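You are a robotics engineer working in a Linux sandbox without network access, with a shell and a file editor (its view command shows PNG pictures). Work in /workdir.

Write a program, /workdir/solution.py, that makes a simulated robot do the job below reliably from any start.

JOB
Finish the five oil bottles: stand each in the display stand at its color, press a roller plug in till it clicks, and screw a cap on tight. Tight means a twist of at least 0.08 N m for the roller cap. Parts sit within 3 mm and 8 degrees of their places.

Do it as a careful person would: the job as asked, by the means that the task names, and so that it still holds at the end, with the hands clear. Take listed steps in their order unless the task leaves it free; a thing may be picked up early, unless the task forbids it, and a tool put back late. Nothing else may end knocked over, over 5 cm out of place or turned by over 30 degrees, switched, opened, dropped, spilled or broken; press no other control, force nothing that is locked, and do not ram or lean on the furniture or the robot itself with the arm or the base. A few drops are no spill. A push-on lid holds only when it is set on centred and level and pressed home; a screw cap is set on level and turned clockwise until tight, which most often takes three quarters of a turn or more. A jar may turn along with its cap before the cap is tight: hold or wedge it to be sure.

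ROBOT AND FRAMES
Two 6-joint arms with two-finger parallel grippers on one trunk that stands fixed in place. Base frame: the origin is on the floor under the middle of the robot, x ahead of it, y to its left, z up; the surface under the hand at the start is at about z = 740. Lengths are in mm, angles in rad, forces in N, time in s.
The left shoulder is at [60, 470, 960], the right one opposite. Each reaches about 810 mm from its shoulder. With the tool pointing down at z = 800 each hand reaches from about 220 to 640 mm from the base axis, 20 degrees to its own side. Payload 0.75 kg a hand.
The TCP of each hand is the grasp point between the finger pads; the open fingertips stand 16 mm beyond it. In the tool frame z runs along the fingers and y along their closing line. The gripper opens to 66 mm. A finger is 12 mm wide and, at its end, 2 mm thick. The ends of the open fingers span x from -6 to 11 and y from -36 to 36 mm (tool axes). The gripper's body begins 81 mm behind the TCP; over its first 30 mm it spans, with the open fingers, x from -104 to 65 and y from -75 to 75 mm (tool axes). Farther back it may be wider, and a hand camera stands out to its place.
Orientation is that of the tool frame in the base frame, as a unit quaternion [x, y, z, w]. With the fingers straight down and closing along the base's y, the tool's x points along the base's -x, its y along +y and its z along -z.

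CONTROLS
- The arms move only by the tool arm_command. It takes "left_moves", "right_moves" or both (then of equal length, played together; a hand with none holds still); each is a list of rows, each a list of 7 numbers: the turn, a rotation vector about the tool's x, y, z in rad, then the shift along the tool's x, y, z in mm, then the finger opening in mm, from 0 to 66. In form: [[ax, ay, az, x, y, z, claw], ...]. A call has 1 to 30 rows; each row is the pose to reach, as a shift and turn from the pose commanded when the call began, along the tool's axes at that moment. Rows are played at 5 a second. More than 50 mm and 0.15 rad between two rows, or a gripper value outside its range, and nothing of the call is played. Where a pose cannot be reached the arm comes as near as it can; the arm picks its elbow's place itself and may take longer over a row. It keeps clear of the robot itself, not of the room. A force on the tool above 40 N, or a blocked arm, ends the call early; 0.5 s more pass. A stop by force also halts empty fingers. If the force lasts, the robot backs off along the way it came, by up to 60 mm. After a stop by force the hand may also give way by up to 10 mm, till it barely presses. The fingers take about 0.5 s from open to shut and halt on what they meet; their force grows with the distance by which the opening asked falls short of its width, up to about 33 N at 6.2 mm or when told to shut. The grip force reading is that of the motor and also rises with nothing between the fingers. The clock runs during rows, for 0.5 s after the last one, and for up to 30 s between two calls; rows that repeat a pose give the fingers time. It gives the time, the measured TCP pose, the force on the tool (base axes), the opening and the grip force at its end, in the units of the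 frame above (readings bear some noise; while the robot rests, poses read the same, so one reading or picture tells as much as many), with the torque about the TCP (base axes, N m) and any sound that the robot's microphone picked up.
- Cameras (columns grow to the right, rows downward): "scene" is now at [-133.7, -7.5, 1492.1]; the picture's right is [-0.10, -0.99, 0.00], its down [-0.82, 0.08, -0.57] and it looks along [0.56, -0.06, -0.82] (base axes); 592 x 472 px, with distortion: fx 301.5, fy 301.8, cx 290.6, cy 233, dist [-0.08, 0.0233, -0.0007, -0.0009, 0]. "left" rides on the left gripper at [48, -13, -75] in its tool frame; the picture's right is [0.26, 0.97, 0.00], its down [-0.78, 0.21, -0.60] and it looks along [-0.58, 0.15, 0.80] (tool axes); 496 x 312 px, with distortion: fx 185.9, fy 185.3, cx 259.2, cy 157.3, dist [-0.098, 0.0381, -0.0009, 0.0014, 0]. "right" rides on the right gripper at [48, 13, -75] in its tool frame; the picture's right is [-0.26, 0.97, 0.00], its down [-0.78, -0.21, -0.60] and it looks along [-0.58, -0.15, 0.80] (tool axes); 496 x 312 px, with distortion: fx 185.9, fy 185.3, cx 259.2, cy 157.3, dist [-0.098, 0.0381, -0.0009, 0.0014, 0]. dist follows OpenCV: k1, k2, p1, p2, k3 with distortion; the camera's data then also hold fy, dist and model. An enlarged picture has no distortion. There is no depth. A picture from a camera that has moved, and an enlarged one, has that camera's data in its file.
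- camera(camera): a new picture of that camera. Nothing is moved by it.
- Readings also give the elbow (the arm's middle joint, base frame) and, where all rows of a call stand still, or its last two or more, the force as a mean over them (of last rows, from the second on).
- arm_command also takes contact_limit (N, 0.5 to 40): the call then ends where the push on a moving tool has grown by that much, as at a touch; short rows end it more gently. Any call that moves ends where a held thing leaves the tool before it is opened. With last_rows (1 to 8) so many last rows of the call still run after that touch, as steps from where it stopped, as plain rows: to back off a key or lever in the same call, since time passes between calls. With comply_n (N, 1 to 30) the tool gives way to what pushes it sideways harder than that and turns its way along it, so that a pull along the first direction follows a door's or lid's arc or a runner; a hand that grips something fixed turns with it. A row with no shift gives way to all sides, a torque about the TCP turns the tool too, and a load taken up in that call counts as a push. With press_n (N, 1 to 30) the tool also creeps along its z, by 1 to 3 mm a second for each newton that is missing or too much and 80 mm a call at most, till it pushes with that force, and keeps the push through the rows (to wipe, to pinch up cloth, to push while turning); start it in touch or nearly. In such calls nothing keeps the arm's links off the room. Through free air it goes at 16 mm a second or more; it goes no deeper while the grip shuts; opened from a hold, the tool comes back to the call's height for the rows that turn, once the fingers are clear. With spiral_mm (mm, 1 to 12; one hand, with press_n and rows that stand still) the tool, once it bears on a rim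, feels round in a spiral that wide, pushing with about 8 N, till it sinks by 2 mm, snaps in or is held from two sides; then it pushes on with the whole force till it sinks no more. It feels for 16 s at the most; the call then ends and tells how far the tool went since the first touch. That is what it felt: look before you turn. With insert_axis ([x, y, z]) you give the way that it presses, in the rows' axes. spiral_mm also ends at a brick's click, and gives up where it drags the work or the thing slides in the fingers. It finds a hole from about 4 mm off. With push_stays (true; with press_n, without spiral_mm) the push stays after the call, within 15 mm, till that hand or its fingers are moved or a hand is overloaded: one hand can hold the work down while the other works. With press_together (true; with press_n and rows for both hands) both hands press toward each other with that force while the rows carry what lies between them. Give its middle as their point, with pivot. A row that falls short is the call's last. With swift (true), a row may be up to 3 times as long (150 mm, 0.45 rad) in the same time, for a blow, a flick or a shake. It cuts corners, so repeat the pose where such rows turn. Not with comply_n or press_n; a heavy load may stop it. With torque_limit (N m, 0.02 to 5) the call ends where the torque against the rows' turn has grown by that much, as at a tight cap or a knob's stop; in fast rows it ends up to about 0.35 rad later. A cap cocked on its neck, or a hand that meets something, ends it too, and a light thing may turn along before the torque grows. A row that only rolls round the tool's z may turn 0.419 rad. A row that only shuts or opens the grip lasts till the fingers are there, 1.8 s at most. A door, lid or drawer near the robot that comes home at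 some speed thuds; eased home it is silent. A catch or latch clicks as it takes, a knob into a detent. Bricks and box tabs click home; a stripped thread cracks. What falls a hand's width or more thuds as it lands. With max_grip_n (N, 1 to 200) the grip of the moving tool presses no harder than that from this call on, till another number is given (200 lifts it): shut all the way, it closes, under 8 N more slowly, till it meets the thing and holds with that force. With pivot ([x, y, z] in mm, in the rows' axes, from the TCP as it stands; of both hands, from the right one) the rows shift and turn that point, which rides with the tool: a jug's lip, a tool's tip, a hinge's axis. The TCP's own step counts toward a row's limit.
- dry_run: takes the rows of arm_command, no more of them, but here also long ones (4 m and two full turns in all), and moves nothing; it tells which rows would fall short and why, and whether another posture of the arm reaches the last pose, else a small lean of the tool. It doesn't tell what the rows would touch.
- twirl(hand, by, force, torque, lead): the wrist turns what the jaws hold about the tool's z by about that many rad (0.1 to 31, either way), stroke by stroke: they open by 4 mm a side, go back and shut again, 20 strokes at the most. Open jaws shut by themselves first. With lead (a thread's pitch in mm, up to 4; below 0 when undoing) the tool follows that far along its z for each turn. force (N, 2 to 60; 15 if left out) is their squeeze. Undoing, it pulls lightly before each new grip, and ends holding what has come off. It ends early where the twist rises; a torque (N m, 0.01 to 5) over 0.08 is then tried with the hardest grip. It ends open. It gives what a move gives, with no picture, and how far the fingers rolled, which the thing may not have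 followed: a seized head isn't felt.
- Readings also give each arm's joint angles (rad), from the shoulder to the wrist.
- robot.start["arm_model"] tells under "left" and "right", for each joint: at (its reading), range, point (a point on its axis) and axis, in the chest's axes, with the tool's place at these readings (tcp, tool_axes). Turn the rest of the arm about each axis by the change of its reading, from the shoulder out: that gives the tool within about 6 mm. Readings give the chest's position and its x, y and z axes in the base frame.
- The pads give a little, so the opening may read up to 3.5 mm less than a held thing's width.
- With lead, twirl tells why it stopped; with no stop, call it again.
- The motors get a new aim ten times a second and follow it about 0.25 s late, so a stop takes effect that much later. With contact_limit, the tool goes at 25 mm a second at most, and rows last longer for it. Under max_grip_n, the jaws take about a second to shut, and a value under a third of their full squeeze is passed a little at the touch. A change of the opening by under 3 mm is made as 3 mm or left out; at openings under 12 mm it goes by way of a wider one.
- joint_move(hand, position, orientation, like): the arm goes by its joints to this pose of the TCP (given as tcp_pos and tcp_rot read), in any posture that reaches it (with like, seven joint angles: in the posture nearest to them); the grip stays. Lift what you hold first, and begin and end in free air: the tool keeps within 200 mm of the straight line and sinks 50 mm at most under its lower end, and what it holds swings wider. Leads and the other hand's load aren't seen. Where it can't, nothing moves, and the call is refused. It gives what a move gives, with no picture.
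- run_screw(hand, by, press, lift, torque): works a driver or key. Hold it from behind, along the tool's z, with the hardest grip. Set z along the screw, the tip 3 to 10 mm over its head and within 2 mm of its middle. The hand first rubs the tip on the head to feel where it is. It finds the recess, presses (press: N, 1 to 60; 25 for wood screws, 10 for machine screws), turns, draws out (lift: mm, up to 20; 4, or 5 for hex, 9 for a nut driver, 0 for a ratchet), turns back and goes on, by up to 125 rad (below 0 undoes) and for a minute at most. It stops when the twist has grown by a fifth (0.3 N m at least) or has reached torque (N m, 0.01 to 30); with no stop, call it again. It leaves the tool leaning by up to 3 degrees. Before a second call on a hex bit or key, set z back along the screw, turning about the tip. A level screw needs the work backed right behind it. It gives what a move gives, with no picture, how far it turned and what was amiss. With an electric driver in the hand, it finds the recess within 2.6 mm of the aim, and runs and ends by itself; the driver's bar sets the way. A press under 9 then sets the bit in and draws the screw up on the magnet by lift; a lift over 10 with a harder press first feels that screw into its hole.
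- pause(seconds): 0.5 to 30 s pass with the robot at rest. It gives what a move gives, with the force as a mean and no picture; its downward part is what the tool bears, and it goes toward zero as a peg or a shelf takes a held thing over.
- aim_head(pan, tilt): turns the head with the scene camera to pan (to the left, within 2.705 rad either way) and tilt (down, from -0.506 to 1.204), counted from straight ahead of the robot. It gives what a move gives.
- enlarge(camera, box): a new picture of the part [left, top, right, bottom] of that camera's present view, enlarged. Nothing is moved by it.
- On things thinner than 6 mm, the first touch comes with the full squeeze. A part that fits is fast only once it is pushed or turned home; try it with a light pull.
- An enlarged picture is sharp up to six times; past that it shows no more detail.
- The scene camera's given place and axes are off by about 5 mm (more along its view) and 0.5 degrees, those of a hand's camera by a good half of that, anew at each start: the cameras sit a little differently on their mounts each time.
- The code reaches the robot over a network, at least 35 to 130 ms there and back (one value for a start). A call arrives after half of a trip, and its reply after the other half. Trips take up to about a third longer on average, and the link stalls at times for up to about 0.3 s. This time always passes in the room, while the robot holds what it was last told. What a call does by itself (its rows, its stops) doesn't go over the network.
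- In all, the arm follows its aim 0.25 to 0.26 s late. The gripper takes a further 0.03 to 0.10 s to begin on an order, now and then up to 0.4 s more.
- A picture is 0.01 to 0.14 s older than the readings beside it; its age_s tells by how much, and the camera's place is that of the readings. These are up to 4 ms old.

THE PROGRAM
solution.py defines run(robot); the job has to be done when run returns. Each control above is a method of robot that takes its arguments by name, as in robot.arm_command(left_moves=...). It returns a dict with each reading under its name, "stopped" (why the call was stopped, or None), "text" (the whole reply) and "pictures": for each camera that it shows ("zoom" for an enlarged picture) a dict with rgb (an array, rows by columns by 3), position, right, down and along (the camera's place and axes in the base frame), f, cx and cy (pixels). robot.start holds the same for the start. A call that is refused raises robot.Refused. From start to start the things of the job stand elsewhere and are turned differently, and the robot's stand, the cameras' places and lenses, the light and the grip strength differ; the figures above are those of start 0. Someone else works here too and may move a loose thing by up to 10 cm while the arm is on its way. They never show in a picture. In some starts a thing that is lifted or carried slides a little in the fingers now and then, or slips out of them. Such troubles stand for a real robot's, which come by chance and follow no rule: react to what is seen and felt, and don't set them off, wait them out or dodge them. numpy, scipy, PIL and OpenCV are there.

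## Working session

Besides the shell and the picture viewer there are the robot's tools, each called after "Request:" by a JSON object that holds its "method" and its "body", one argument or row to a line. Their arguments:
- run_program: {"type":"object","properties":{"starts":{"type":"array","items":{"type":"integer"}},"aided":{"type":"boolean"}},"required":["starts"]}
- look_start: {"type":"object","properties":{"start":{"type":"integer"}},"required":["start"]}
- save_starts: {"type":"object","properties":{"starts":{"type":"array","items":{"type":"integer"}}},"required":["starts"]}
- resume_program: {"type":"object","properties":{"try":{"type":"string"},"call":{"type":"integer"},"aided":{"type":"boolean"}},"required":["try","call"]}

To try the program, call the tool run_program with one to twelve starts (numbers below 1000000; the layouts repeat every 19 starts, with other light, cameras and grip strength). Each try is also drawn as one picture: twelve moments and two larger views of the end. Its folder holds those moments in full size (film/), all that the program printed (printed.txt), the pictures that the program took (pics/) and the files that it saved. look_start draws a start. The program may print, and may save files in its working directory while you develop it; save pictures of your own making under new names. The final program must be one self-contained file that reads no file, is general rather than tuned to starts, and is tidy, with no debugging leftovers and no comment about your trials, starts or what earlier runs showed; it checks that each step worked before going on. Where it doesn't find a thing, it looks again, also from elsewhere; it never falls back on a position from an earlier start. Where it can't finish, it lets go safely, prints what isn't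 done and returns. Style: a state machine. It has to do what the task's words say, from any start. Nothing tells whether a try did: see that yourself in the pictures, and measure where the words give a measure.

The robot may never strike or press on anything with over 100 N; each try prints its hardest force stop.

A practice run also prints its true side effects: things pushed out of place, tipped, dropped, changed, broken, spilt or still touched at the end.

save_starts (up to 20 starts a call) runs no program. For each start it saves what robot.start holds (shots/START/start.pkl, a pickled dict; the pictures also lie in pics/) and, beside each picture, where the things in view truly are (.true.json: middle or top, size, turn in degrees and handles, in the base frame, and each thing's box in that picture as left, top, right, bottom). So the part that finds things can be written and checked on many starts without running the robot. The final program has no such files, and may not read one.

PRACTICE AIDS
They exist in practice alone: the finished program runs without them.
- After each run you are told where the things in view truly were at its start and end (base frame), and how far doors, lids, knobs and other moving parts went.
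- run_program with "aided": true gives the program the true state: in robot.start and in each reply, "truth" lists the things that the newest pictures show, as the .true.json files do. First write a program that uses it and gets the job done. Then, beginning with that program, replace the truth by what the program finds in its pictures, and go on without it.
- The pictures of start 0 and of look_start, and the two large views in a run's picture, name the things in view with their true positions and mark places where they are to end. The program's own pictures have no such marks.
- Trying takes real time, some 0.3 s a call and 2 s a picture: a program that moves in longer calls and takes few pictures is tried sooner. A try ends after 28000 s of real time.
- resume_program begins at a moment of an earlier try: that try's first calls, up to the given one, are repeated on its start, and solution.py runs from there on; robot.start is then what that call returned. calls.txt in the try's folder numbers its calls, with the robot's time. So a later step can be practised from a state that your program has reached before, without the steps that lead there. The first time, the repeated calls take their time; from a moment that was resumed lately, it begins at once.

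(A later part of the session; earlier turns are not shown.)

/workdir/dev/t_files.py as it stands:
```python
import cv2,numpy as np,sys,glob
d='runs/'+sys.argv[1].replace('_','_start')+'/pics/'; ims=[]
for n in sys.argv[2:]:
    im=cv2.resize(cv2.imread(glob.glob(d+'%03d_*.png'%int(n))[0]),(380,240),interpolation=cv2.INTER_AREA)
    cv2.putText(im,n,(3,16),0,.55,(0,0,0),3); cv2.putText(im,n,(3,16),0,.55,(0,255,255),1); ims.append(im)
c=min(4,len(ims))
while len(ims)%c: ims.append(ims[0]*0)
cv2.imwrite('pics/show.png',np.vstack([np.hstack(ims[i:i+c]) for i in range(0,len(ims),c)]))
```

View /workdir/pics/show.png

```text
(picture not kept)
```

```bash
cd /workdir && python3 dev/t_files.py 045_217 329 335 338 339 340 352 309 311 && sed -n 326,353p runs/045_start217/calls.txt | tr '\n' ';'; cat src/50_arm.py
```

```text
326 695.2 s arm_command;327 699.0 s arm_command;328 706.1 s arm_command;329 709.4 s arm_command;330 709.5 s camera;331 709.7 s enlarge;332 718.2 s arm_command;333 718.3 s camera;334 718.7 s enlarge;335 721.5 s arm_command;336 722.8 s arm_command;337 724.4 s arm_command;338 725.9 s arm_command;339 728.9 s arm_command;340 729.1 s enlarge;341 730.5 s arm_command;342 731.4 s joint_move;343 735.3 s arm_command;344 737.1 s arm_command;345 739.0 s arm_command;346 740.8 s arm_command;347 744.6 s arm_command;348 746.7 s arm_command;349 752.2 s arm_command;350 752.3 s enlarge;351 762.8 s arm_command;352 762.9 s camera;353 763.1 s enlarge;

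# ----------------------------------------------------------- head and arms

SAFE_HEIGHT = 862.0
WIDE_OPEN = 66.0
FULL_SQUEEZE, LIGHT_SQUEEZE = 200, 10
# The hand in the tool frame: height, back, front and thickness of a finger, and boxes round the rest.
FINGER_SECTIONS = np.array([(16.0, -3, 8, 2), (10, -5, 10, 4.2), (4, -7, 12.5, 6.3), (-4, -9.5, 15.5, 9.2),
                            (-14, -13, 19, 13), (-26, -17, 24, 17), (-40, -21, 29, 22), (-62, -29, 27, 27)])
FINGER = np.concatenate([grid(np.linspace(back, front, 4), (0, thick), [z])
                         for z, back, front, thick in FINGER_SECTIONS])
FINGERTIP = np.array([2.5, 0, 16])
HAND = np.concatenate([Box(low, high).points(step) for low, high, step in (
    ((-32, -75, -105), (20, 75, -80), 26), ((-112, -25, -142), (-55, 25, -97), 46), ((41, -25, -97), (65, 25, -73), 26),
    ((-35, -33, -150), (33, 33, -140), 70), ((-45, -45, -245), (45, 45, -160), 90))])


def finger_points(opening):
    return (FINGER + [0, opening / 2, 0]) * np.array([[[1, 1, 1]], [[1, -1, 1]]])


class Trouble(Exception):
    """A step did not work; the state machine decides how to go on."""


class Camera:
    def __init__(self, robot, name):
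        self.robot, self.name = robot, name
        self.latest = self.whole()

    def whole(self):
        self.latest = View(self.robot.camera(camera=self.name)["pictures"][self.name])
        return self.latest

    def enlarged(self, point, span):
        """A picture that is span mm high at a point of the camera's frame."""
        size = self.latest.size
        half = size / 2 * np.clip(span * self.latest.focal[1] / max(point[2], 20) / size[1], 1 / 6, 0.99)
        middle = np.clip(self.latest.lens(point), half, size - half)
        box = np.round(np.r_[middle - half, middle + half]).tolist()
        return View(self.robot.enlarge(camera=self.name, box=box)["pictures"]["zoom"])


class Head:
    """The scene camera, with its error measured against the board."""

    SPREAD = np.diag([0.01] * 3 + [5.0] * 3) ** 2
    GAZES = (None, (0, 0.95), (-0.5, 0.95), (0.5, 0.95), (0, 0.7))

    def __init__(self, robot):
        self.robot, self.camera = robot, Camera(robot, "scene")
        self.error = np.eye(4)

    def find_bench(self):
        for gaze in self.GAZES:
            if gaze:
                self.robot.aim_head(pan=gaze[0], tilt=gaze[1])
            view = self.camera.whole()
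            bench = Bench.find(view)
            if bench:
                fit = bench.fit(view, view.pose, self.SPREAD, (4, 3, 2, 2))
                self.error = to_pose(fit.values)
                return bench
        return None

    def follow(self, bench):
        bench.follow(self.picture(bench.board[:3, 3], 560))

    def picture(self, point, span):
        view = self.camera.enlarged(apply(inv(self.camera.latest.given @ self.error), point), span)
        view.pose = view.given @ self.error
        return view


class Calibration:
    """Where a hand truly is, learnt from its camera's views of the board.

    The unknowns are six joint offsets, the camera's seat on the hand, the shoulder's
    place and how far each joint bends under weight. What the newest view leaves over
    is put down to play in the joints and holds until the arm next travels.
    """

    SPREAD = np.r_[np.array([1.5, 1.5, 1.5, 3, 3, 3]) * DEG, [0.3 * DEG] * 3, [2.0] * 3, [8.0] * 3,
                   np.array([0.01, 0.08, 0.25, 0.5, 0.5, 0.01]) * DEG]
    PLAY = np.array([0.08, 0.05, 0.07, 0.25, 0.15, 0.2]) * DEG
    STEPS = SPREAD * 1e-3

    def __init__(self, kinematics, mount):
        self.kin, self.nominal_mount = kinematics, mount
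        self.values, self.spread = np.zeros(len(self.SPREAD)), np.diag(self.SPREAD ** 2)
        self.play = np.zeros(6)
        self.sightings = []

    def mount(self, values=None):
        return self.nominal_mount @ to_pose((self.values if values is None else values)[6:12])

    def tool(self, q, values=None, play=None):
        values = self.values if values is None else values
        play = self.play if play is None else play
        return shifted(self.kin.forward(q + values[:6] + values[15:] * self.kin.weight(q) + play), values[12:15])

    def joints(self, frame):
        """The joint readings at which the tool truly has this pose."""
        rough, _ = self.postures(frame)
        return rough - self.values[15:] * self.kin.weight(rough) - self.play

    def postures(self, frames):
        """Rough joint readings for many poses, and the reach left over."""
        q, reach = self.kin.solve(shifted(frames, -self.values[12:15]))
        return q - self.values[:6], reach

    def linearise(self, q, camera):
        def miss(x):
            return to_twist(inv(camera) @ self.tool(q, x[6:], x[:6]) @ self.mount(x[6:]))

        error, slope = jacobian(miss, np.r_[np.zeros(6), self.values], np.r_[[1e-5] * 6, self.STEPS])
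        return error, slope[:, 6:], slope[:, :6] * self.PLAY

    def camera_spread(self, q):
        _, slope, play = self.linearise(q, self.tool(q) @ self.mount())
        return slope @ self.spread @ slope.T + play @ play.T + np.diag([0.001 ** 2] * 3 + [0.2 ** 2] * 3)

    def learn(self, q, camera, information):
        noise = inv(information + np.diag([1.0] * 3 + [1e-4] * 3)) + np.diag([0.0007 ** 2] * 3 + [0.12 ** 2] * 3)
        self.sightings.append({"q": q, "camera": camera, "noise": noise})
        for _ in range(4):
            normal, pull = np.diag(self.SPREAD ** -2.0), self.values / self.SPREAD ** 2
            for seen in self.sightings:
                if "at" not in seen or abs(self.values - seen["at"])[:6].max() > 0.2 * DEG:
                    seen["at"], seen["model"] = self.values, self.linearise(seen["q"], seen["camera"])
                error, slope, play = seen["model"]
                error = error + slope @ (self.values - seen["at"])
                weight = inv(seen["noise"] + play @ play.T)
                trust = 1 / (1 + error @ weight @ error / 20) if "used" in seen else 1.0
                seen["used"] = True
                normal, pull = normal + trust * slope.T @ weight @ slope, pull + trust * slope.T @ weight @ error
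            self.values, self.spread = self.values - np.linalg.solve(normal, pull), inv(normal)
        error, _, play = self.linearise(q, camera)
        self.play = -self.PLAY * (play.T @ np.linalg.solve(noise + play @ play.T, error))


class Arm:
    """One arm, moved by true poses, with its joints' friction and softness allowed for."""

    # A joint rests anywhere between a low and a high lag behind its command (rad, and rad for each N m of weight).
    LOW_LAG = np.array([[-2.5, -3.4, 2.2, -2.8, -2.5, -3.0], [0, 1.15, -1.36, 11, 7, 0]]) / 1000
    HIGH_LAG = np.array([[2.5, 10.8, 3.4, 2.8, 3.0, 3.0], [0, 4.21, 3.16, 11, 7, 0]]) / 1000
    SAG = np.array([0, 2.55, 1.2, 11, 7, 0]) / 1000
    STIFFNESS = np.array([170.0, 200, 400, 75, 140, 20])

    def __init__(self, robot, side):
        self.robot, self.side, self.camera = robot, side, Camera(robot, side)
        self.kin = Kinematics(robot.start["arm_model"][side], robot.start["chest position"])
        self.read(robot.start)
        self.commanded, self.claw = self.reading, float(np.clip(self.opening, 0, WIDE_OPEN))
        self.cal = Calibration(self.kin, inv(self.reading) @ self.camera.latest.given)
        self.load = None        # the held thing, with its frame in the tool frame
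        self.squeeze = FULL_SQUEEZE
        self.clicked = False    # whether a click was heard since the fingers last shut
        self.snags = []         # tool poses at which something went wrong
        self.parked = False
        self.adrift = True      # whether the commanded pose is only roughly known

    def read(self, reply):
        side = self.side
        self.reading = pose(Rotation.from_quat(reply[side + "_tcp_rot"]).as_matrix(), reply[side + "_tcp_pos"])
        self.q = self.polish(np.delete(reply[side + "_joint angles"], 2), self.reading)
        self.opening = reply[side + "_opening"]

    def polish(self, q, reading):
        """Joint angles near q that agree with the finer pose reading."""
        frame, points, axes = self.kin.chain(q)
        slope = np.c_[axes * 100, np.cross(axes, frame[:3, 3] - points)].T
        error = np.r_[100 * to_twist(reading @ inv(frame))[:3], reading[:3, 3] - frame[:3, 3]]
        return q + np.linalg.solve(slope.T @ slope + 900 * np.eye(6), slope.T @ error)

    @property
    def tool(self):
        return self.cal.tool(self.q)

    def holds(self):
        return self.load is not None and self.claw == 0 and self.opening > 5

    def load_points(self):
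        return apply(self.tool @ self.load.frame, self.load.shape.skin)

    def rest(self, q):
        """The command under which the joints stay at q."""
        return q - self.SAG * self.kin.weight(q)

    def lead(self, q, heading):
        """The command that draws each joint to q from the side given by its heading (-1 to 1)."""
        heading, rest = np.clip(heading, -1, 1), self.rest(q)
        fixed, weighted = np.where(heading > 0, self.LOW_LAG, self.HIGH_LAG)
        return rest + abs(heading) * (q - fixed - weighted * self.kin.weight(q) - rest)

    def push(self, q, force, heading=0.0):
        """The command under which the tool, at q, pushes with a force."""
        torque = self.kin.levers(q + self.cal.values[:6], self.cal.tool(q)[:3, 3]) @ force
        return self.lead(q, heading + torque) + torque / self.STIFFNESS

    def play(self, aims, claw=None):
        """Set the fingers, then play joint commands as rows."""
        path = [self.commanded] * (1 if claw in (None, self.claw) else 4)
        self.claw = self.claw if claw is None else float(claw)
        self.parked = False
        for aim in aims:
            path.extend(stages(path[-1], self.kin.forward(aim), 45, 0.145))
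        for first in range(1, len(path), 30):
            frames = path[first:first + 30]
            rows = [[*to_twist(inv(self.commanded) @ frame).tolist(), self.claw] for frame in frames]
            self.note(self.robot.arm_command(max_grip_n=self.squeeze, **{self.side + "_moves": rows}), frames[-1])

    def note(self, reply, commanded):
        self.read(reply)
        self.commanded = commanded
        self.clicked |= any(sound in reply["text"] for sound in ("snap", "click"))
        if reply["stopped"] or "out of reach" in reply["text"]:
            self.commanded, self.adrift = self.reading, True
            raise Trouble(f"the {self.side} arm {reply['stopped'] or 'fell short of its aim'}")

    def follow(self, frames, claw=None):
        """Lead the tool through poses, each joint ahead by its friction."""
        path = [self.q] + [self.cal.joints(frame) for frame in frames]
        aims, heading = [], np.zeros(6)
        for before, q in zip(path, path[1:]):
            heading = np.clip(heading + (q - before) / 0.0004, -1, 1)
            aims.append(self.lead(q, heading))
        self.play(aims + aims[-1:] * 2, claw)

    def line(self, frame, speed, claw=None):
        """Go straight to a pose, at a speed in mm a second."""
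        self.follow(stages(self.tool, frame, 0.2 * speed, 0.08), claw)

    def settle(self, frame, within, tries=3):
        for _ in range(tries):
            if norm((self.tool - frame)[:3, 3] * [1, 1, 0.3]) < within:
                return
            goal = self.cal.joints(frame)
            self.play([self.lead(goal, (goal - self.q) / 0.0008)] * 3)

    def raised(self, frame):
        """The pose lifted until the hand and its load clear all that stands on the table."""
        points = [HAND, *finger_points(WIDE_OPEN)]
        if self.load:
            points.append(apply(self.load.frame, self.load.shape.skin))
        return shifted(frame, UP * max(SAFE_HEIGHT - apply(frame, np.concatenate(points))[:, 2].min(), 0))

    def reachable(self, frame):
        """The raised pose, drawn toward the shoulder until it is within easy reach."""
        frame = self.raised(frame)
        while self.cal.postures(frame)[1] < 25:
            frame = shifted(frame, 5 * unit((self.kin.shoulder - frame[:3, 3]) * [1, 1, 0]))
        return frame

    def plate_room(self, frame, opening):
        """The fingers' distance from the robot's plate as the robot reckons it, by its readings."""
        return ROBOT_PLATE.distance(apply(self.kin.forward(self.cal.joints(frame)), finger_points(opening))).min()

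    def rise(self, claw=None):
        self.line(self.raised(self.tool), 60, claw)

    def travel(self, frame, claw=None):
        """Go up, across by the joints and straight down to a pose."""
        if self.raised(self.tool)[2, 3] > self.tool[2, 3] + 5:
            self.rise()
        if self.adrift:
            self.anchor()
        self.cal.play = np.zeros(6)
        above = self.raised(frame)
        change = self.cal.joints(above) - self.q
        count = int(norm(change * [1.8, 1.6, 1.4, 1, 1, 1]) / 0.12) + 1
        across = [self.raised(self.cal.tool(self.q + change * (k + 1) / count)) for k in range(count)]
        self.follow(across + [above] + stages(above, frame, 14, 0.1), claw)

    def anchor(self):
        """Rows count from the commanded pose, which no reading tells: command a known one where the arm is."""
        aim = self.rest(self.q)
        frame = self.kin.forward(aim)
        reply = self.robot.joint_move(hand=self.side, position=frame[:3, 3].tolist(),
                                      orientation=Rotation.from_matrix(frame[:3, :3]).as_quat().tolist(),
                                      like=np.insert(aim, 2, 0).tolist())
        self.note(reply, frame)
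        self.adrift = False

    def park(self):
        if not self.parked:
            self.travel(pose(facing(0, 0), [300, -520 * self.kin.sense, 1000]))
            self.parked = True

    def shut(self):
        self.clicked = False
        self.play([], 0)

    def relax(self):
        self.play([self.rest(self.q)] * 2)

    def press(self, forces, ceiling=np.inf):
        """Push straight down, harder each time, until it clicks; give up where the tool stays above a ceiling."""
        start, frame, trim = self.q, self.tool, np.zeros(6)
        with suppress(Trouble):     # a stop by force only ends the pushing
            for force in forces:
                self.play([self.push(start, -force * UP) + trim] * 4)
                if self.clicked or self.tool[2, 3] < frame[2, 3] - 10 or (force >= 12 and self.tool[2, 3] > ceiling):
                    break
                trim += 0.7 * (self.cal.joints(shifted(frame, (self.tool - frame)[2, 3] * UP)) - self.q)
        self.relax()
        return self.clicked

    def twist(self, frames, force):
        """Lead the tool through poses while it pushes with a force."""
        path = np.array([self.cal.joints(frame) for frame in frames])
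        aims = [self.push(q, force, step / 0.002) for q, step in zip(path, np.gradient(path, axis=0))]
        self.play(aims[:1] + aims + aims[-1:] + [self.rest(path[-1])] * 2, claw=0)

    def picture(self, point=None, span=None):
        """A picture from this hand's camera, whole or enlarged about a point, with the best known pose."""
        camera = self.tool @ self.cal.mount()
        view = self.camera.whole() if point is None else self.camera.enlarged(apply(inv(camera), point), span)
        self.q = self.polish(self.q, view.given @ inv(self.cal.nominal_mount))
        view.pose = self.tool @ self.cal.mount()
        for finger in finger_points(self.opening):
            view.hide(apply(self.tool, finger), 0.012 * view.focal[0])
        return view

    def picture_past_load(self, point=None, span=None):
        view = self.picture(point, span)
        if self.load:
            view.hide(self.load_points(), 0.008 * view.focal[0])
        return view

    def locate(self, bench):
        """Measure the hand's pose against the board, and the stand's against both."""
        view = self.picture_past_load()
        spread = self.cal.camera_spread(self.q)
        wobble = np.sqrt(np.trace(spread[:3, :3]))
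        unsure = wobble > 0.7 * DEG
        guesses = bench.guesses(view, min(3 * wobble, 11 * DEG), 60) if unsure else [view.pose]
        fits = [(guess, bench.fit(view, guess, 4 * spread)) for guess in guesses]
        guess, fit = max(fits, key=lambda pair: pair[1].matches)
        if fit.matches < (60 if unsure else 25) or fit.share < 0.5:
            return False
        self.cal.learn(self.q, guess @ to_pose(fit.values), bench.camera_information(fit))
        if not unsure:
            bench.stand = bench.moved_stand(bench.fit(view, self.tool @ self.cal.mount(), 1e-4 * spread).values)
        return True
```

View /workdir/pics/show.png

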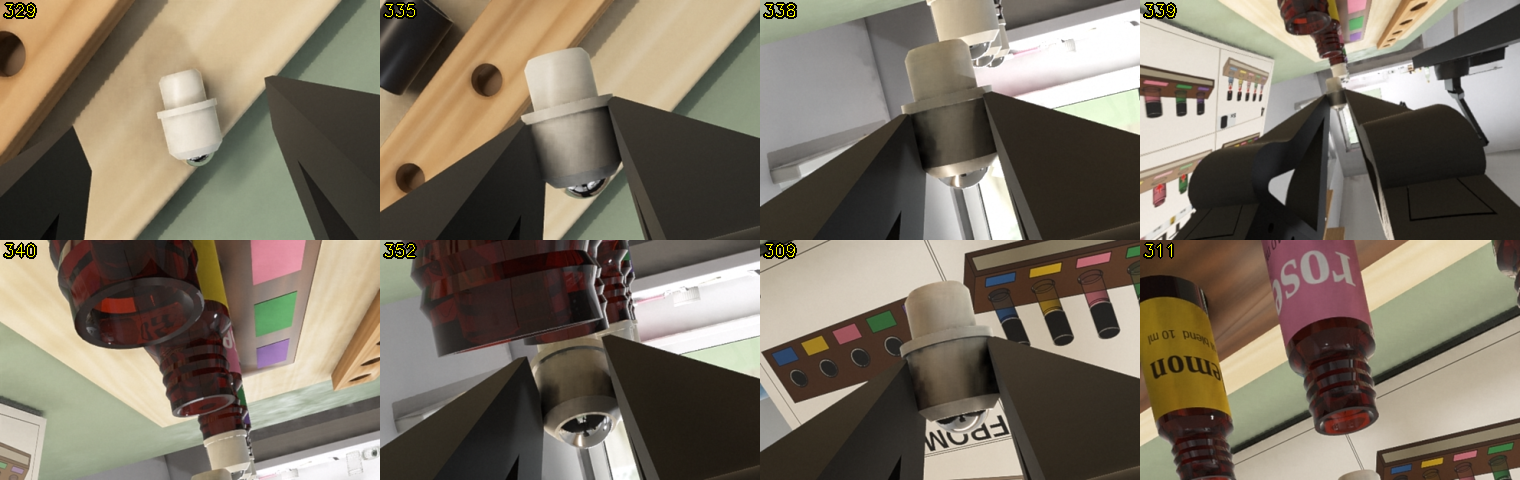

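```bash
cd /workdir && python3 - <<'E'
import glob,re,os
for d in sorted(glob.glob('runs/045_start*')+glob.glob('runs/038_start*')):
    fs=sorted((int(os.path.basename(f).split('_')[0]),os.path.basename(f).split('_')[1][0]) for f in glob.glob(d+'/pics/*.png'))
    out=[]
    # pattern: z, hand(+1), z(+1), then z after >=7 numbers => press without click
    for i in range(len(fs)-3):
        a,b,c,e=fs[i:i+4]
        if a[1]=='z' and b[1] in 'lr' and c[1]=='z' and b[0]==a[0]+1 and c[0]==b[0]+1 and e[1]=='z':
            out.append((a[0],c[0],e[0],e[0]-c[0]))
    print(d,out)
E
```

```text
runs/038_start200 []
runs/038_start201 []
runs/038_start202 [(424, 426, 436, 10), (436, 438, 449, 11)]
runs/038_start203 []
runs/038_start204 []
runs/038_start205 [(323, 325, 336, 11)]
runs/038_start206 [(357, 359, 368, 9)]
runs/038_start207 []
runs/038_start208 []
runs/038_start209 []
runs/045_start210 []
runs/045_start211 [(419, 421, 431, 10)]
runs/045_start212 []
runs/045_start213 [(390, 392, 401, 9), (453, 455, 464, 9)]
runs/045_start214 [(336, 338, 351, 13)]
runs/045_start215 [(250, 252, 264, 12)]
runs/045_start216 []
runs/045_start217 [(338, 340, 352, 12)]
runs/045_start218 []
runs/045_start219 [(297, 299, 307, 8)]
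runs/045_start220 [(345, 347, 359, 12)]
runs/045_start221 [(241, 243, 255, 12), (304, 306, 317, 11), (457, 459, 470, 11)]
```

```bash
cd /workdir && cat src/47_find.py; sed -n 1,100p src/40_board.py
```

```text
# ---------------------------------------------------- finding loose things

def hue_gap(a, b):
    return abs((np.subtract(a, b) + 180) % 360 - 180)


def patch_colours(view, bench):
    """Hue and saturation of the stand's five colour patches."""
    spots = PATCHES[:, None] + grid([-0.5, 0, 0.5], np.linspace(-0.7, 0.7, 7), [0]) * PATCH_HALF
    colours = np.median(view.sample(view.project(apply(bench.stand, spots))), axis=1)
    return cv2.cvtColor(colours[None] / 255, cv2.COLOR_RGB2HSV)[0, :, :2]


class Finder:
    """Finds bottles, plugs and caps in one picture by matching their silhouettes to maps of their colours."""

    def __init__(self, view, bench, near):
        self.view, self.bench, self.scale = view, bench, view.scale(near)
        smooth = cv2.GaussianBlur(view.image, (0, 0), max(0.4 * self.scale, 0.6))
        self.hue, self.saturation, self.value = cv2.split(cv2.cvtColor(smooth / 255, cv2.COLOR_RGB2HSV))
        _, green, blue = cv2.split(smooth)
        size = int(40 * self.scale) | 1
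        around = cv2.blur(cv2.morphologyEx(green, cv2.MORPH_CLOSE, np.ones((size, size))), (size, size))
        self.light = green / np.maximum(around, 0.6 * np.percentile(green, 90) + 1)
        self.blueness = (blue - green) / (blue + green + 1)
        ground = view.on_plane(np.dstack(np.meshgrid(*(np.linspace(0, side, 120) for side in view.size))), TABLE_TOP)
        covered = screened(bench.surroundings(), ground, view.pose[:3, 3])
        covered |= WORKTOP.distance(apply(inv(bench.board), ground)) > 0
        self.unseen = view.hidden | cv2.resize(cv2.dilate(covered.astype(np.uint8), np.ones((3, 3))), view.size)
        self.patches = np.zeros_like(view.hidden)
        for patch in PATCHES:
            corners = Box(patch - PATCH_HALF * 1.15, patch + PATCH_HALF * 1.15).corners()
            fill(self.patches, view.project(apply(bench.stand, corners)), 1)
        self.lines = self.sharp_edges()

    def sharp_edges(self):
        """For eight directions, a map of where an edge runs that is too sharp for a shadow."""
        logs, blur = np.log(self.view.image + 30), max(0.3 * self.scale, 0.7)
        fine, coarse = (np.stack(np.gradient(cv2.GaussianBlur(logs, (0, 0), size), axis=(1, 0)), -1)
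                        for size in (blur, 3.5 * blur))
        strength = ramp(norm(fine, axis=(2, 3)) - 1.15 * norm(coarse, axis=(2, 3)), 0.002 / blur, 0.012 / blur)
        direction = unit(doubled(fine).sum(2))
        disc = cv2.getStructuringElement(cv2.MORPH_ELLIPSE, (int(max(1.2 * self.scale, 2)) | 1,) * 2)
        lines = [strength * ramp(direction @ wanted, 0.55, 0.85) for wanted in spokes(8)[:, :2]]
        return np.dstack([cv2.GaussianBlur(cv2.dilate(line, disc), (0, 0), blur) for line in lines])

    def outlined(self, shape, frame, shifts):
        """The share of a thing's outline that lies on edges, for each shift in the picture."""
        _, pixels, normals, share = visible_edges(self.view, self.bench, shape, frame, shape.radius / 4)
        if share < 0.3:
            return np.zeros(shifts.shape[:-1])
        bins = np.rint(np.arctan2(normals[:, 1], normals[:, 0]) * 8 / np.pi).astype(int) % 8
        index = np.clip(np.rint(pixels + shifts[..., None, :]), 0, self.view.size - 1).astype(int)
        return self.lines[index[..., 1], index[..., 0], bins].mean(-1) * min(1, 0.4 + 0.75 * share)

    def paint(self, shape, colour):
        """Maps of where a thing's first and second colour show."""
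        dark = ramp(self.light, 0.58, 0.36)
        if shape is CAP:
            return np.dstack([dark * ramp(self.saturation * ramp(self.value, 0.05, 0.2), 0.6, 0.45)] * 2)
        if shape is PLUG:
            floor = np.percentile(self.blueness[self.light > 0.5], 30)
            return np.dstack([np.maximum(self.blueness - floor, 0) * ramp(self.light, 0.35, 0.55)
                              * ramp(self.blueness, 0.09, 0.06) * (1 - self.patches)] * 2)
        woody = ramp(hue_gap(colour[0], 40), 50, 25)
        tint = (ramp(hue_gap(self.hue, colour[0]) * (1 + woody), 40, 24) * ramp(self.value, 0.12, 0.2)
                * ramp(self.light, 0.08, 0.16) * ramp(self.saturation - 0.35 * woody, 0.2, 0.3) * (1 - self.patches))
        return np.dstack([tint, dark * (1 - tint * ramp(self.light, 0.15, 0.25))])

    def seeds(self, shape, paint):
        """Pixels at which a blob of the paint has about the thing's size, the clearest first."""
        size = 0.55 * shape.radius * self.scale
        blob = cv2.GaussianBlur(paint, (0, 0), size) - cv2.GaussianBlur(paint, (0, 0), 2.5 * size)
        peaks = blob == cv2.dilate(blob, np.ones((int(4 * size) | 1,) * 2))
        peaks &= blob > (0.006 if shape is PLUG else 0.12)
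        pixels = np.argwhere(peaks)[np.argsort(-blob[peaks]), ::-1].astype(float)
        return pixels[self.view.lookup(self.unseen, pixels) == 0]

    def resting(self, shape, pixel, yaw):
        """The frame in which a thing rests with its mark on this pixel; yaw None stands it up."""
        rise = shape.mark if yaw is None else shape.width / 2
        view, bench = self.view, self.bench
        point = view.on_plane(pixel, bench.floor(view.on_plane(pixel, bench.board[2, 3] + rise)) + rise)
        for frame, block in bench.blocks():
            sunk, above = (view.on_plane(pixel, frame[2, 3] + z + rise) for z in (block.holes[0, 2], block.top))
            if yaw is None and shape is not CAP and norm((apply(frame, block.holes) - sunk)[:, :2], axis=1).min() < 5:
                point = sunk
            elif block.distance(apply(inv(frame), above) - (rise + 3) * UP) < -2 > \
                    block.distance(apply(inv(frame), point) - (rise - 3) * UP) - shape.radius / 2:
                point = above
        rotation = np.eye(3) if yaw is None else turn(2, yaw) @ turn(1, np.pi / 2)
        return pose(rotation, point - shape.mark * rotation[:, 2])

    def precarious(self, thing):
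        """Whether a thing would be perched on a block, or a plug balanced on its stem."""
        foot = thing.at(0) if thing.upright else thing.centre - UP * thing.shape.width / 2
        rise = foot[2] - self.bench.floor(foot)
        return rise > 10 or (thing.shape is PLUG and thing.upright and rise < 2)

    def hulls(self, shape, frame):
        """The picture's polygons for the convex pieces of a thing."""
        points = apply(frame, shape.skin)
        pixels, shown = self.view.project(points), ~self.bench.screens(points, self.view.pose[:3, 3])
        return [pixels[piece & shown] for piece in shape.pieces]

    def fit(self, shape, seed, paint):
        """The resting pose whose silhouette best covers the paint about a seed."""
        cell = self.view.scale(self.resting(shape, seed, 0.0)[:3, 3]) * shape.radius / 10
        half, slack = int(8 * shape.length / shape.radius) + 4, 12
        steps = np.arange(-half - slack, half + slack + 1) * cell
        window = seed + np.dstack(np.meshgrid(steps, steps))
        valid = (self.view.shows(window, 0) & (self.view.lookup(self.unseen, window) == 0)).astype(np.float32)
        seen = self.view.sample(window, paint)
        if shape is PLUG:
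            away = norm(window - seed, axis=2) / cell
            low, high = np.percentile(seen[away > 20], 70), np.percentile(seen[away < 8], 70)
            seen = ramp((seen - low) / max(high - low, 0.015), 0.2, 0.75)
        seen = np.clip(seen, 0, 1) * valid[..., None]

        def tally(image, template):
            return cv2.matchTemplate(image, template.astype(np.float32), cv2.TM_CCORR)

        def trial(yaw, pixel):
            zones = np.zeros((2 * half + 1,) * 2, np.uint8)
            frame = self.resting(shape, pixel, yaw)
            pieces = list(enumerate(self.hulls(shape, frame)))
            for k, hull in pieces[::1 if frame[:3, 2] @ (self.view.pose[:3, 3] - frame[:3, 3]) > shape.mark else -1]:
                fill(zones, (hull - pixel) / cell + half, 1 if k == 1 else 2)
            body = (zones > 0).astype(np.uint8)
            covered = tally(seen, np.dstack([zones == 1, zones == 2]))
            spilt = tally(seen.max(2), cv2.dilate(body, np.ones((7, 7))) - body)
            overlap = covered / (np.maximum(tally(valid, body), 0.8 * body.sum()) + spilt + 10)
            scores = 0.4 * overlap + 0.6 * self.outlined(shape, frame, window[half:-half, half:-half] - pixel)
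            if self.precarious(Thing(shape, frame)):
                scores -= 0.08
            return scores.max(), seed + (np.array(cv2.minMaxLoc(scores)[3]) - slack) * cell, yaw

        def best(trials, count):
            return sorted(trials, key=lambda result: -result[0])[:count]

        rough = best([trial(yaw, seed) for yaw in np.arange(0, 180 if shape is CAP else 360, 15) * DEG], 3)
        trials = [trial(yaw + change, pixel) for _, pixel, yaw in rough for change in np.arange(-5, 6, 5) * DEG]
        score, pixel, yaw = best(trials + [trial(None, trial(None, seed)[1])], 1)[0]
        thing = Thing(shape, self.resting(shape, pixel, yaw))
        thing.score = score
        return thing

    def find(self, shape, colour, known):
        """Candidates where the paint suggests a thing, and where one is known to be."""
        paint = self.paint(shape, colour)
        seeds = list(self.seeds(shape, paint[..., 0])[:3 if shape is BOTTLE else 8])
        seeds += [self.view.project(thing.at(shape.mark)) for thing in known if self.exposed(thing) > 0.5]
        return [self.fit(shape, seed, paint) for seed in seeds]

    def exposed(self, thing):
        """The share of a thing that would show in the part of the picture not yet explained."""
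        points = apply(thing.frame, thing.shape.skin)
        pixels = self.view.project(points)
        screens = self.bench.screens(points, self.view.pose[:3, 3])
        return np.mean(self.view.shows(pixels) * (self.view.lookup(self.unseen, pixels) == 0) * (1 - 0.5 * screens))

    def explain(self, thing):
        """Take a thing's pixels out of the search for others."""
        for hull in self.hulls(thing.shape, thing.frame):
            fill(self.unseen, hull, 1)


def cap_heading(view, bench, cap):
    """Evidence that a cap's axis points to its closed end: the open end shows a rim round a darker hollow."""
    eye = view.pose[:3, 3]
    slant = unit(eye - cap.centre) @ cap.axis
    radii = np.r_[np.linspace(1, 7.8, 8), 9.7]
    face = apply(cap.frame, radii[:, None, None] * spokes(24) + (slant > 0) * CAP.length * UP)
    shown = view.shows(view.project(face)) & ~bench.screens(face, eye)
    if abs(slant) < 0.3 or shown.mean() < 0.8:
        return 0.0
    shade = np.log(view.sample(view.project(face)).mean(2).clip(0) + 8)
    inside, rim = shade[:-1][shown[:-1]], shade[-1][shown[-1]]
    hollow = np.ptp(np.percentile(inside, [10, 90])) + np.median(rim) - np.median(inside)
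    return slant * np.clip((0.65 - hollow) / 0.3, -1, 1)


# ------------------------------------------------------ board, stand, racks

class Box:
    def __init__(self, low, high):
        self.low, self.high = np.array(low, float), np.array(high, float)

    def corners(self):
        return grid(*zip(self.low, self.high))

    def points(self, step):
        return grid(*(np.linspace(a, b, int((b - a) / step) + 2) for a, b in zip(self.low, self.high)))

    def distance(self, points):
        excess = np.maximum(self.low - points, points - self.high)
        return norm(np.maximum(excess, 0), axis=-1) + np.minimum(excess.max(-1), 0)

    def screens(self, points, eye):
        """Whether the box stands between each point and the eye."""
        rays = eye - points + 1e-9
        near, far = (self.low + 0.3 - points) / rays, (self.high - 0.3 - points) / rays
        return np.maximum(np.minimum(near, far).max(-1), 0) < np.minimum(np.maximum(near, far).min(-1), 1)


def screened(solids, points, eye):
    return np.any([box.screens(apply(inv(frame), points), apply(inv(frame), eye)) for frame, box in solids], 0)


def rectangle_edges(low, high, height, step, brink):
    """Rows of place, tangent and whether a side face lies below."""
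    corners = np.array([[low[0], low[1], height], [high[0], low[1], height],
                        [high[0], high[1], height], [low[0], high[1], height]])
    rows = []
    for a, b in zip(corners, np.roll(corners, -1, 0)):
        count = int(norm(b - a) / step)
        rows.extend([*(a + (b - a) * (k + 0.5) / count), *unit(b - a), brink] for k in range(count))
    return np.array(rows)


class Block(Box):
    """A wooden block with a row of five holes, in the board's frame (z = 0 on its top)."""

    def __init__(self, centre, half, top, row, pitch, radius, floor):
        super().__init__([*np.subtract(centre, half), 0], [*np.add(centre, half), top])
        self.top = top
        self.holes = np.array([[row, centre[1] + k * pitch, floor] for k in range(-2, 3)], float)
        rims = [[*([x, y, top] + radius * spoke[:, 0]), *spoke[:, 1], False]
                for x, y, _ in self.holes for spoke in turn(2, np.arange(16) * np.pi / 8)]
        self.edges = np.r_[rectangle_edges(self.low, self.high, top, 5.5, True), rims]


TABLE_TOP = 740.0
BOARD = Box((-140, -320, -9), (140, 320, 0))
STAND = Block((45, 0), (36, 122), 26.3, 52.8, 47, 10.4, 8.0)
BOTTLE_RACK = Block((-70, 179), (21, 121), 14.0, -70, 48, 10.7, 4.0)
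PLUG_RACK = Block((-85, -180), (15, 110.5), 10.0, -85, 45, 5.5, 4.0)
PATCHES = np.array([[24.0, y, STAND.top] for y in STAND.holes[:, 1]])
PATCH_HALF = np.array([8.7, 16.5, 0])
BOARD_EDGES = np.r_[rectangle_edges(BOARD.low, BOARD.high, -1.5, 7, True), BOTTLE_RACK.edges, PLUG_RACK.edges]
PATCH_EDGES = [rectangle_edges(patch - PATCH_HALF, patch + PATCH_HALF, STAND.top, 4, False) for patch in PATCHES]
STAND_EDGES = np.concatenate([STAND.edges, *PATCH_EDGES])
WORKTOP = Box((-205, -560, -50), (280, 560, 200))
LEAFLET, LEAFLET_FOOT = Box((0, -232, 0), (30, 232, 320)), pose(turn(1, 25 * DEG), [205, 0, -9])
TOWEL = Box((215, -620, -9), (480, -320, 45))
WALL = Box((-900, -900, -750), (900, -635, 1500))
ROBOT_PLATE = Box((-240, -600, 700), (182, 600, 835))


def slide(view, edges, frame, shifts):
    """The pose, slid from a frame by about one of some (x, y, turn), in which edges meet the picture's; or None."""
    field, relative = view.grain(1.2), inv(view.pose) @ frame

    def score(batch):
        turns = np.swapaxes(turn(2, batch[:, 2]), 1, 2)
        points = edges[:, :3] @ turns + batch[:, None] * [1, 1, 0]
        pixels, normals = view.trace(apply(relative, points), edges[:, 3:6] @ turns @ relative[:3, :3].T)
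        return ((view.lookup(field, pixels) * doubled(normals)).sum(2) * (0.3 + edges[:, 6])).mean(1)

    for size in (3, 1, 0.3, 0):
        scores = np.concatenate([score(batch) for batch in np.array_split(shifts, len(shifts) // 1000 + 1)])
        best = shifts[np.argsort(-scores)[:12]]
        shifts = (best[:, None] + grid(*[np.arange(-2, 3)] * 3) * size * [1, 1, 0.2 * DEG]).reshape(-1, 3)
    return frame @ planar(*best[0]) if scores.max() > 0.3 else None


class Bench:
    """The board with its racks, the landmark that every camera is measured against, and the loose stand on it."""

    SLIDE = np.diag([1.0, 1.0, 0.008]) ** 2

    def __init__(self, board):
        self.board, self.stand = board, board

    @classmethod
    def find(cls, view):
        """Search a picture for the board; None if it does not show."""
        board = slide(view, np.r_[BOARD_EDGES, STAND_EDGES][::3], pose(None, (TABLE_TOP - BOARD.low[2]) * UP),
                      grid(np.arange(240, 700, 10.0), np.arange(-350, 351, 10.0), np.arange(-24, 25, 3) * DEG))
        return None if board is None else cls(board)
```

```bash
cd /workdir && cat > dev/t_multi.py <<'E'
import cv2,numpy as np,sys,glob
ims=[]
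for a in sys.argv[2:]:
    r,ns=a.split(':')
    for n in ns.split(','):
        im=cv2.resize(cv2.imread(glob.glob('runs/'+r.replace('_','_start')+'/pics/%03d_*.png'%int(n))[0]),(256,161),interpolation=cv2.INTER_AREA)
        t=r[4:]+':'+n
        cv2.putText(im,t,(3,14),0,.5,(0,0,0),3); cv2.putText(im,t,(3,14),0,.5,(0,255,255),1); ims.append(im)
c=int(sys.argv[1])
while len(ims)%c: ims.append(ims[0]*0)
cv2.imwrite('pics/show.png',np.vstack([np.hstack(ims[i:i+c]) for i in range(0,len(ims),c)]))
E
python3 dev/t_multi.py 6 045_220:345,347,359 045_221:241,243,255 045_221:304,306,317 045_221:457,459,470 045_211:419,421,431 045_213:390,392,401 045_213:453,455,464 045_214:336,338,351 045_215:250,252,264 045_219:297,299,307 038_202:424,426,436 038_202:436,438,449
```

```text
(no output)
```

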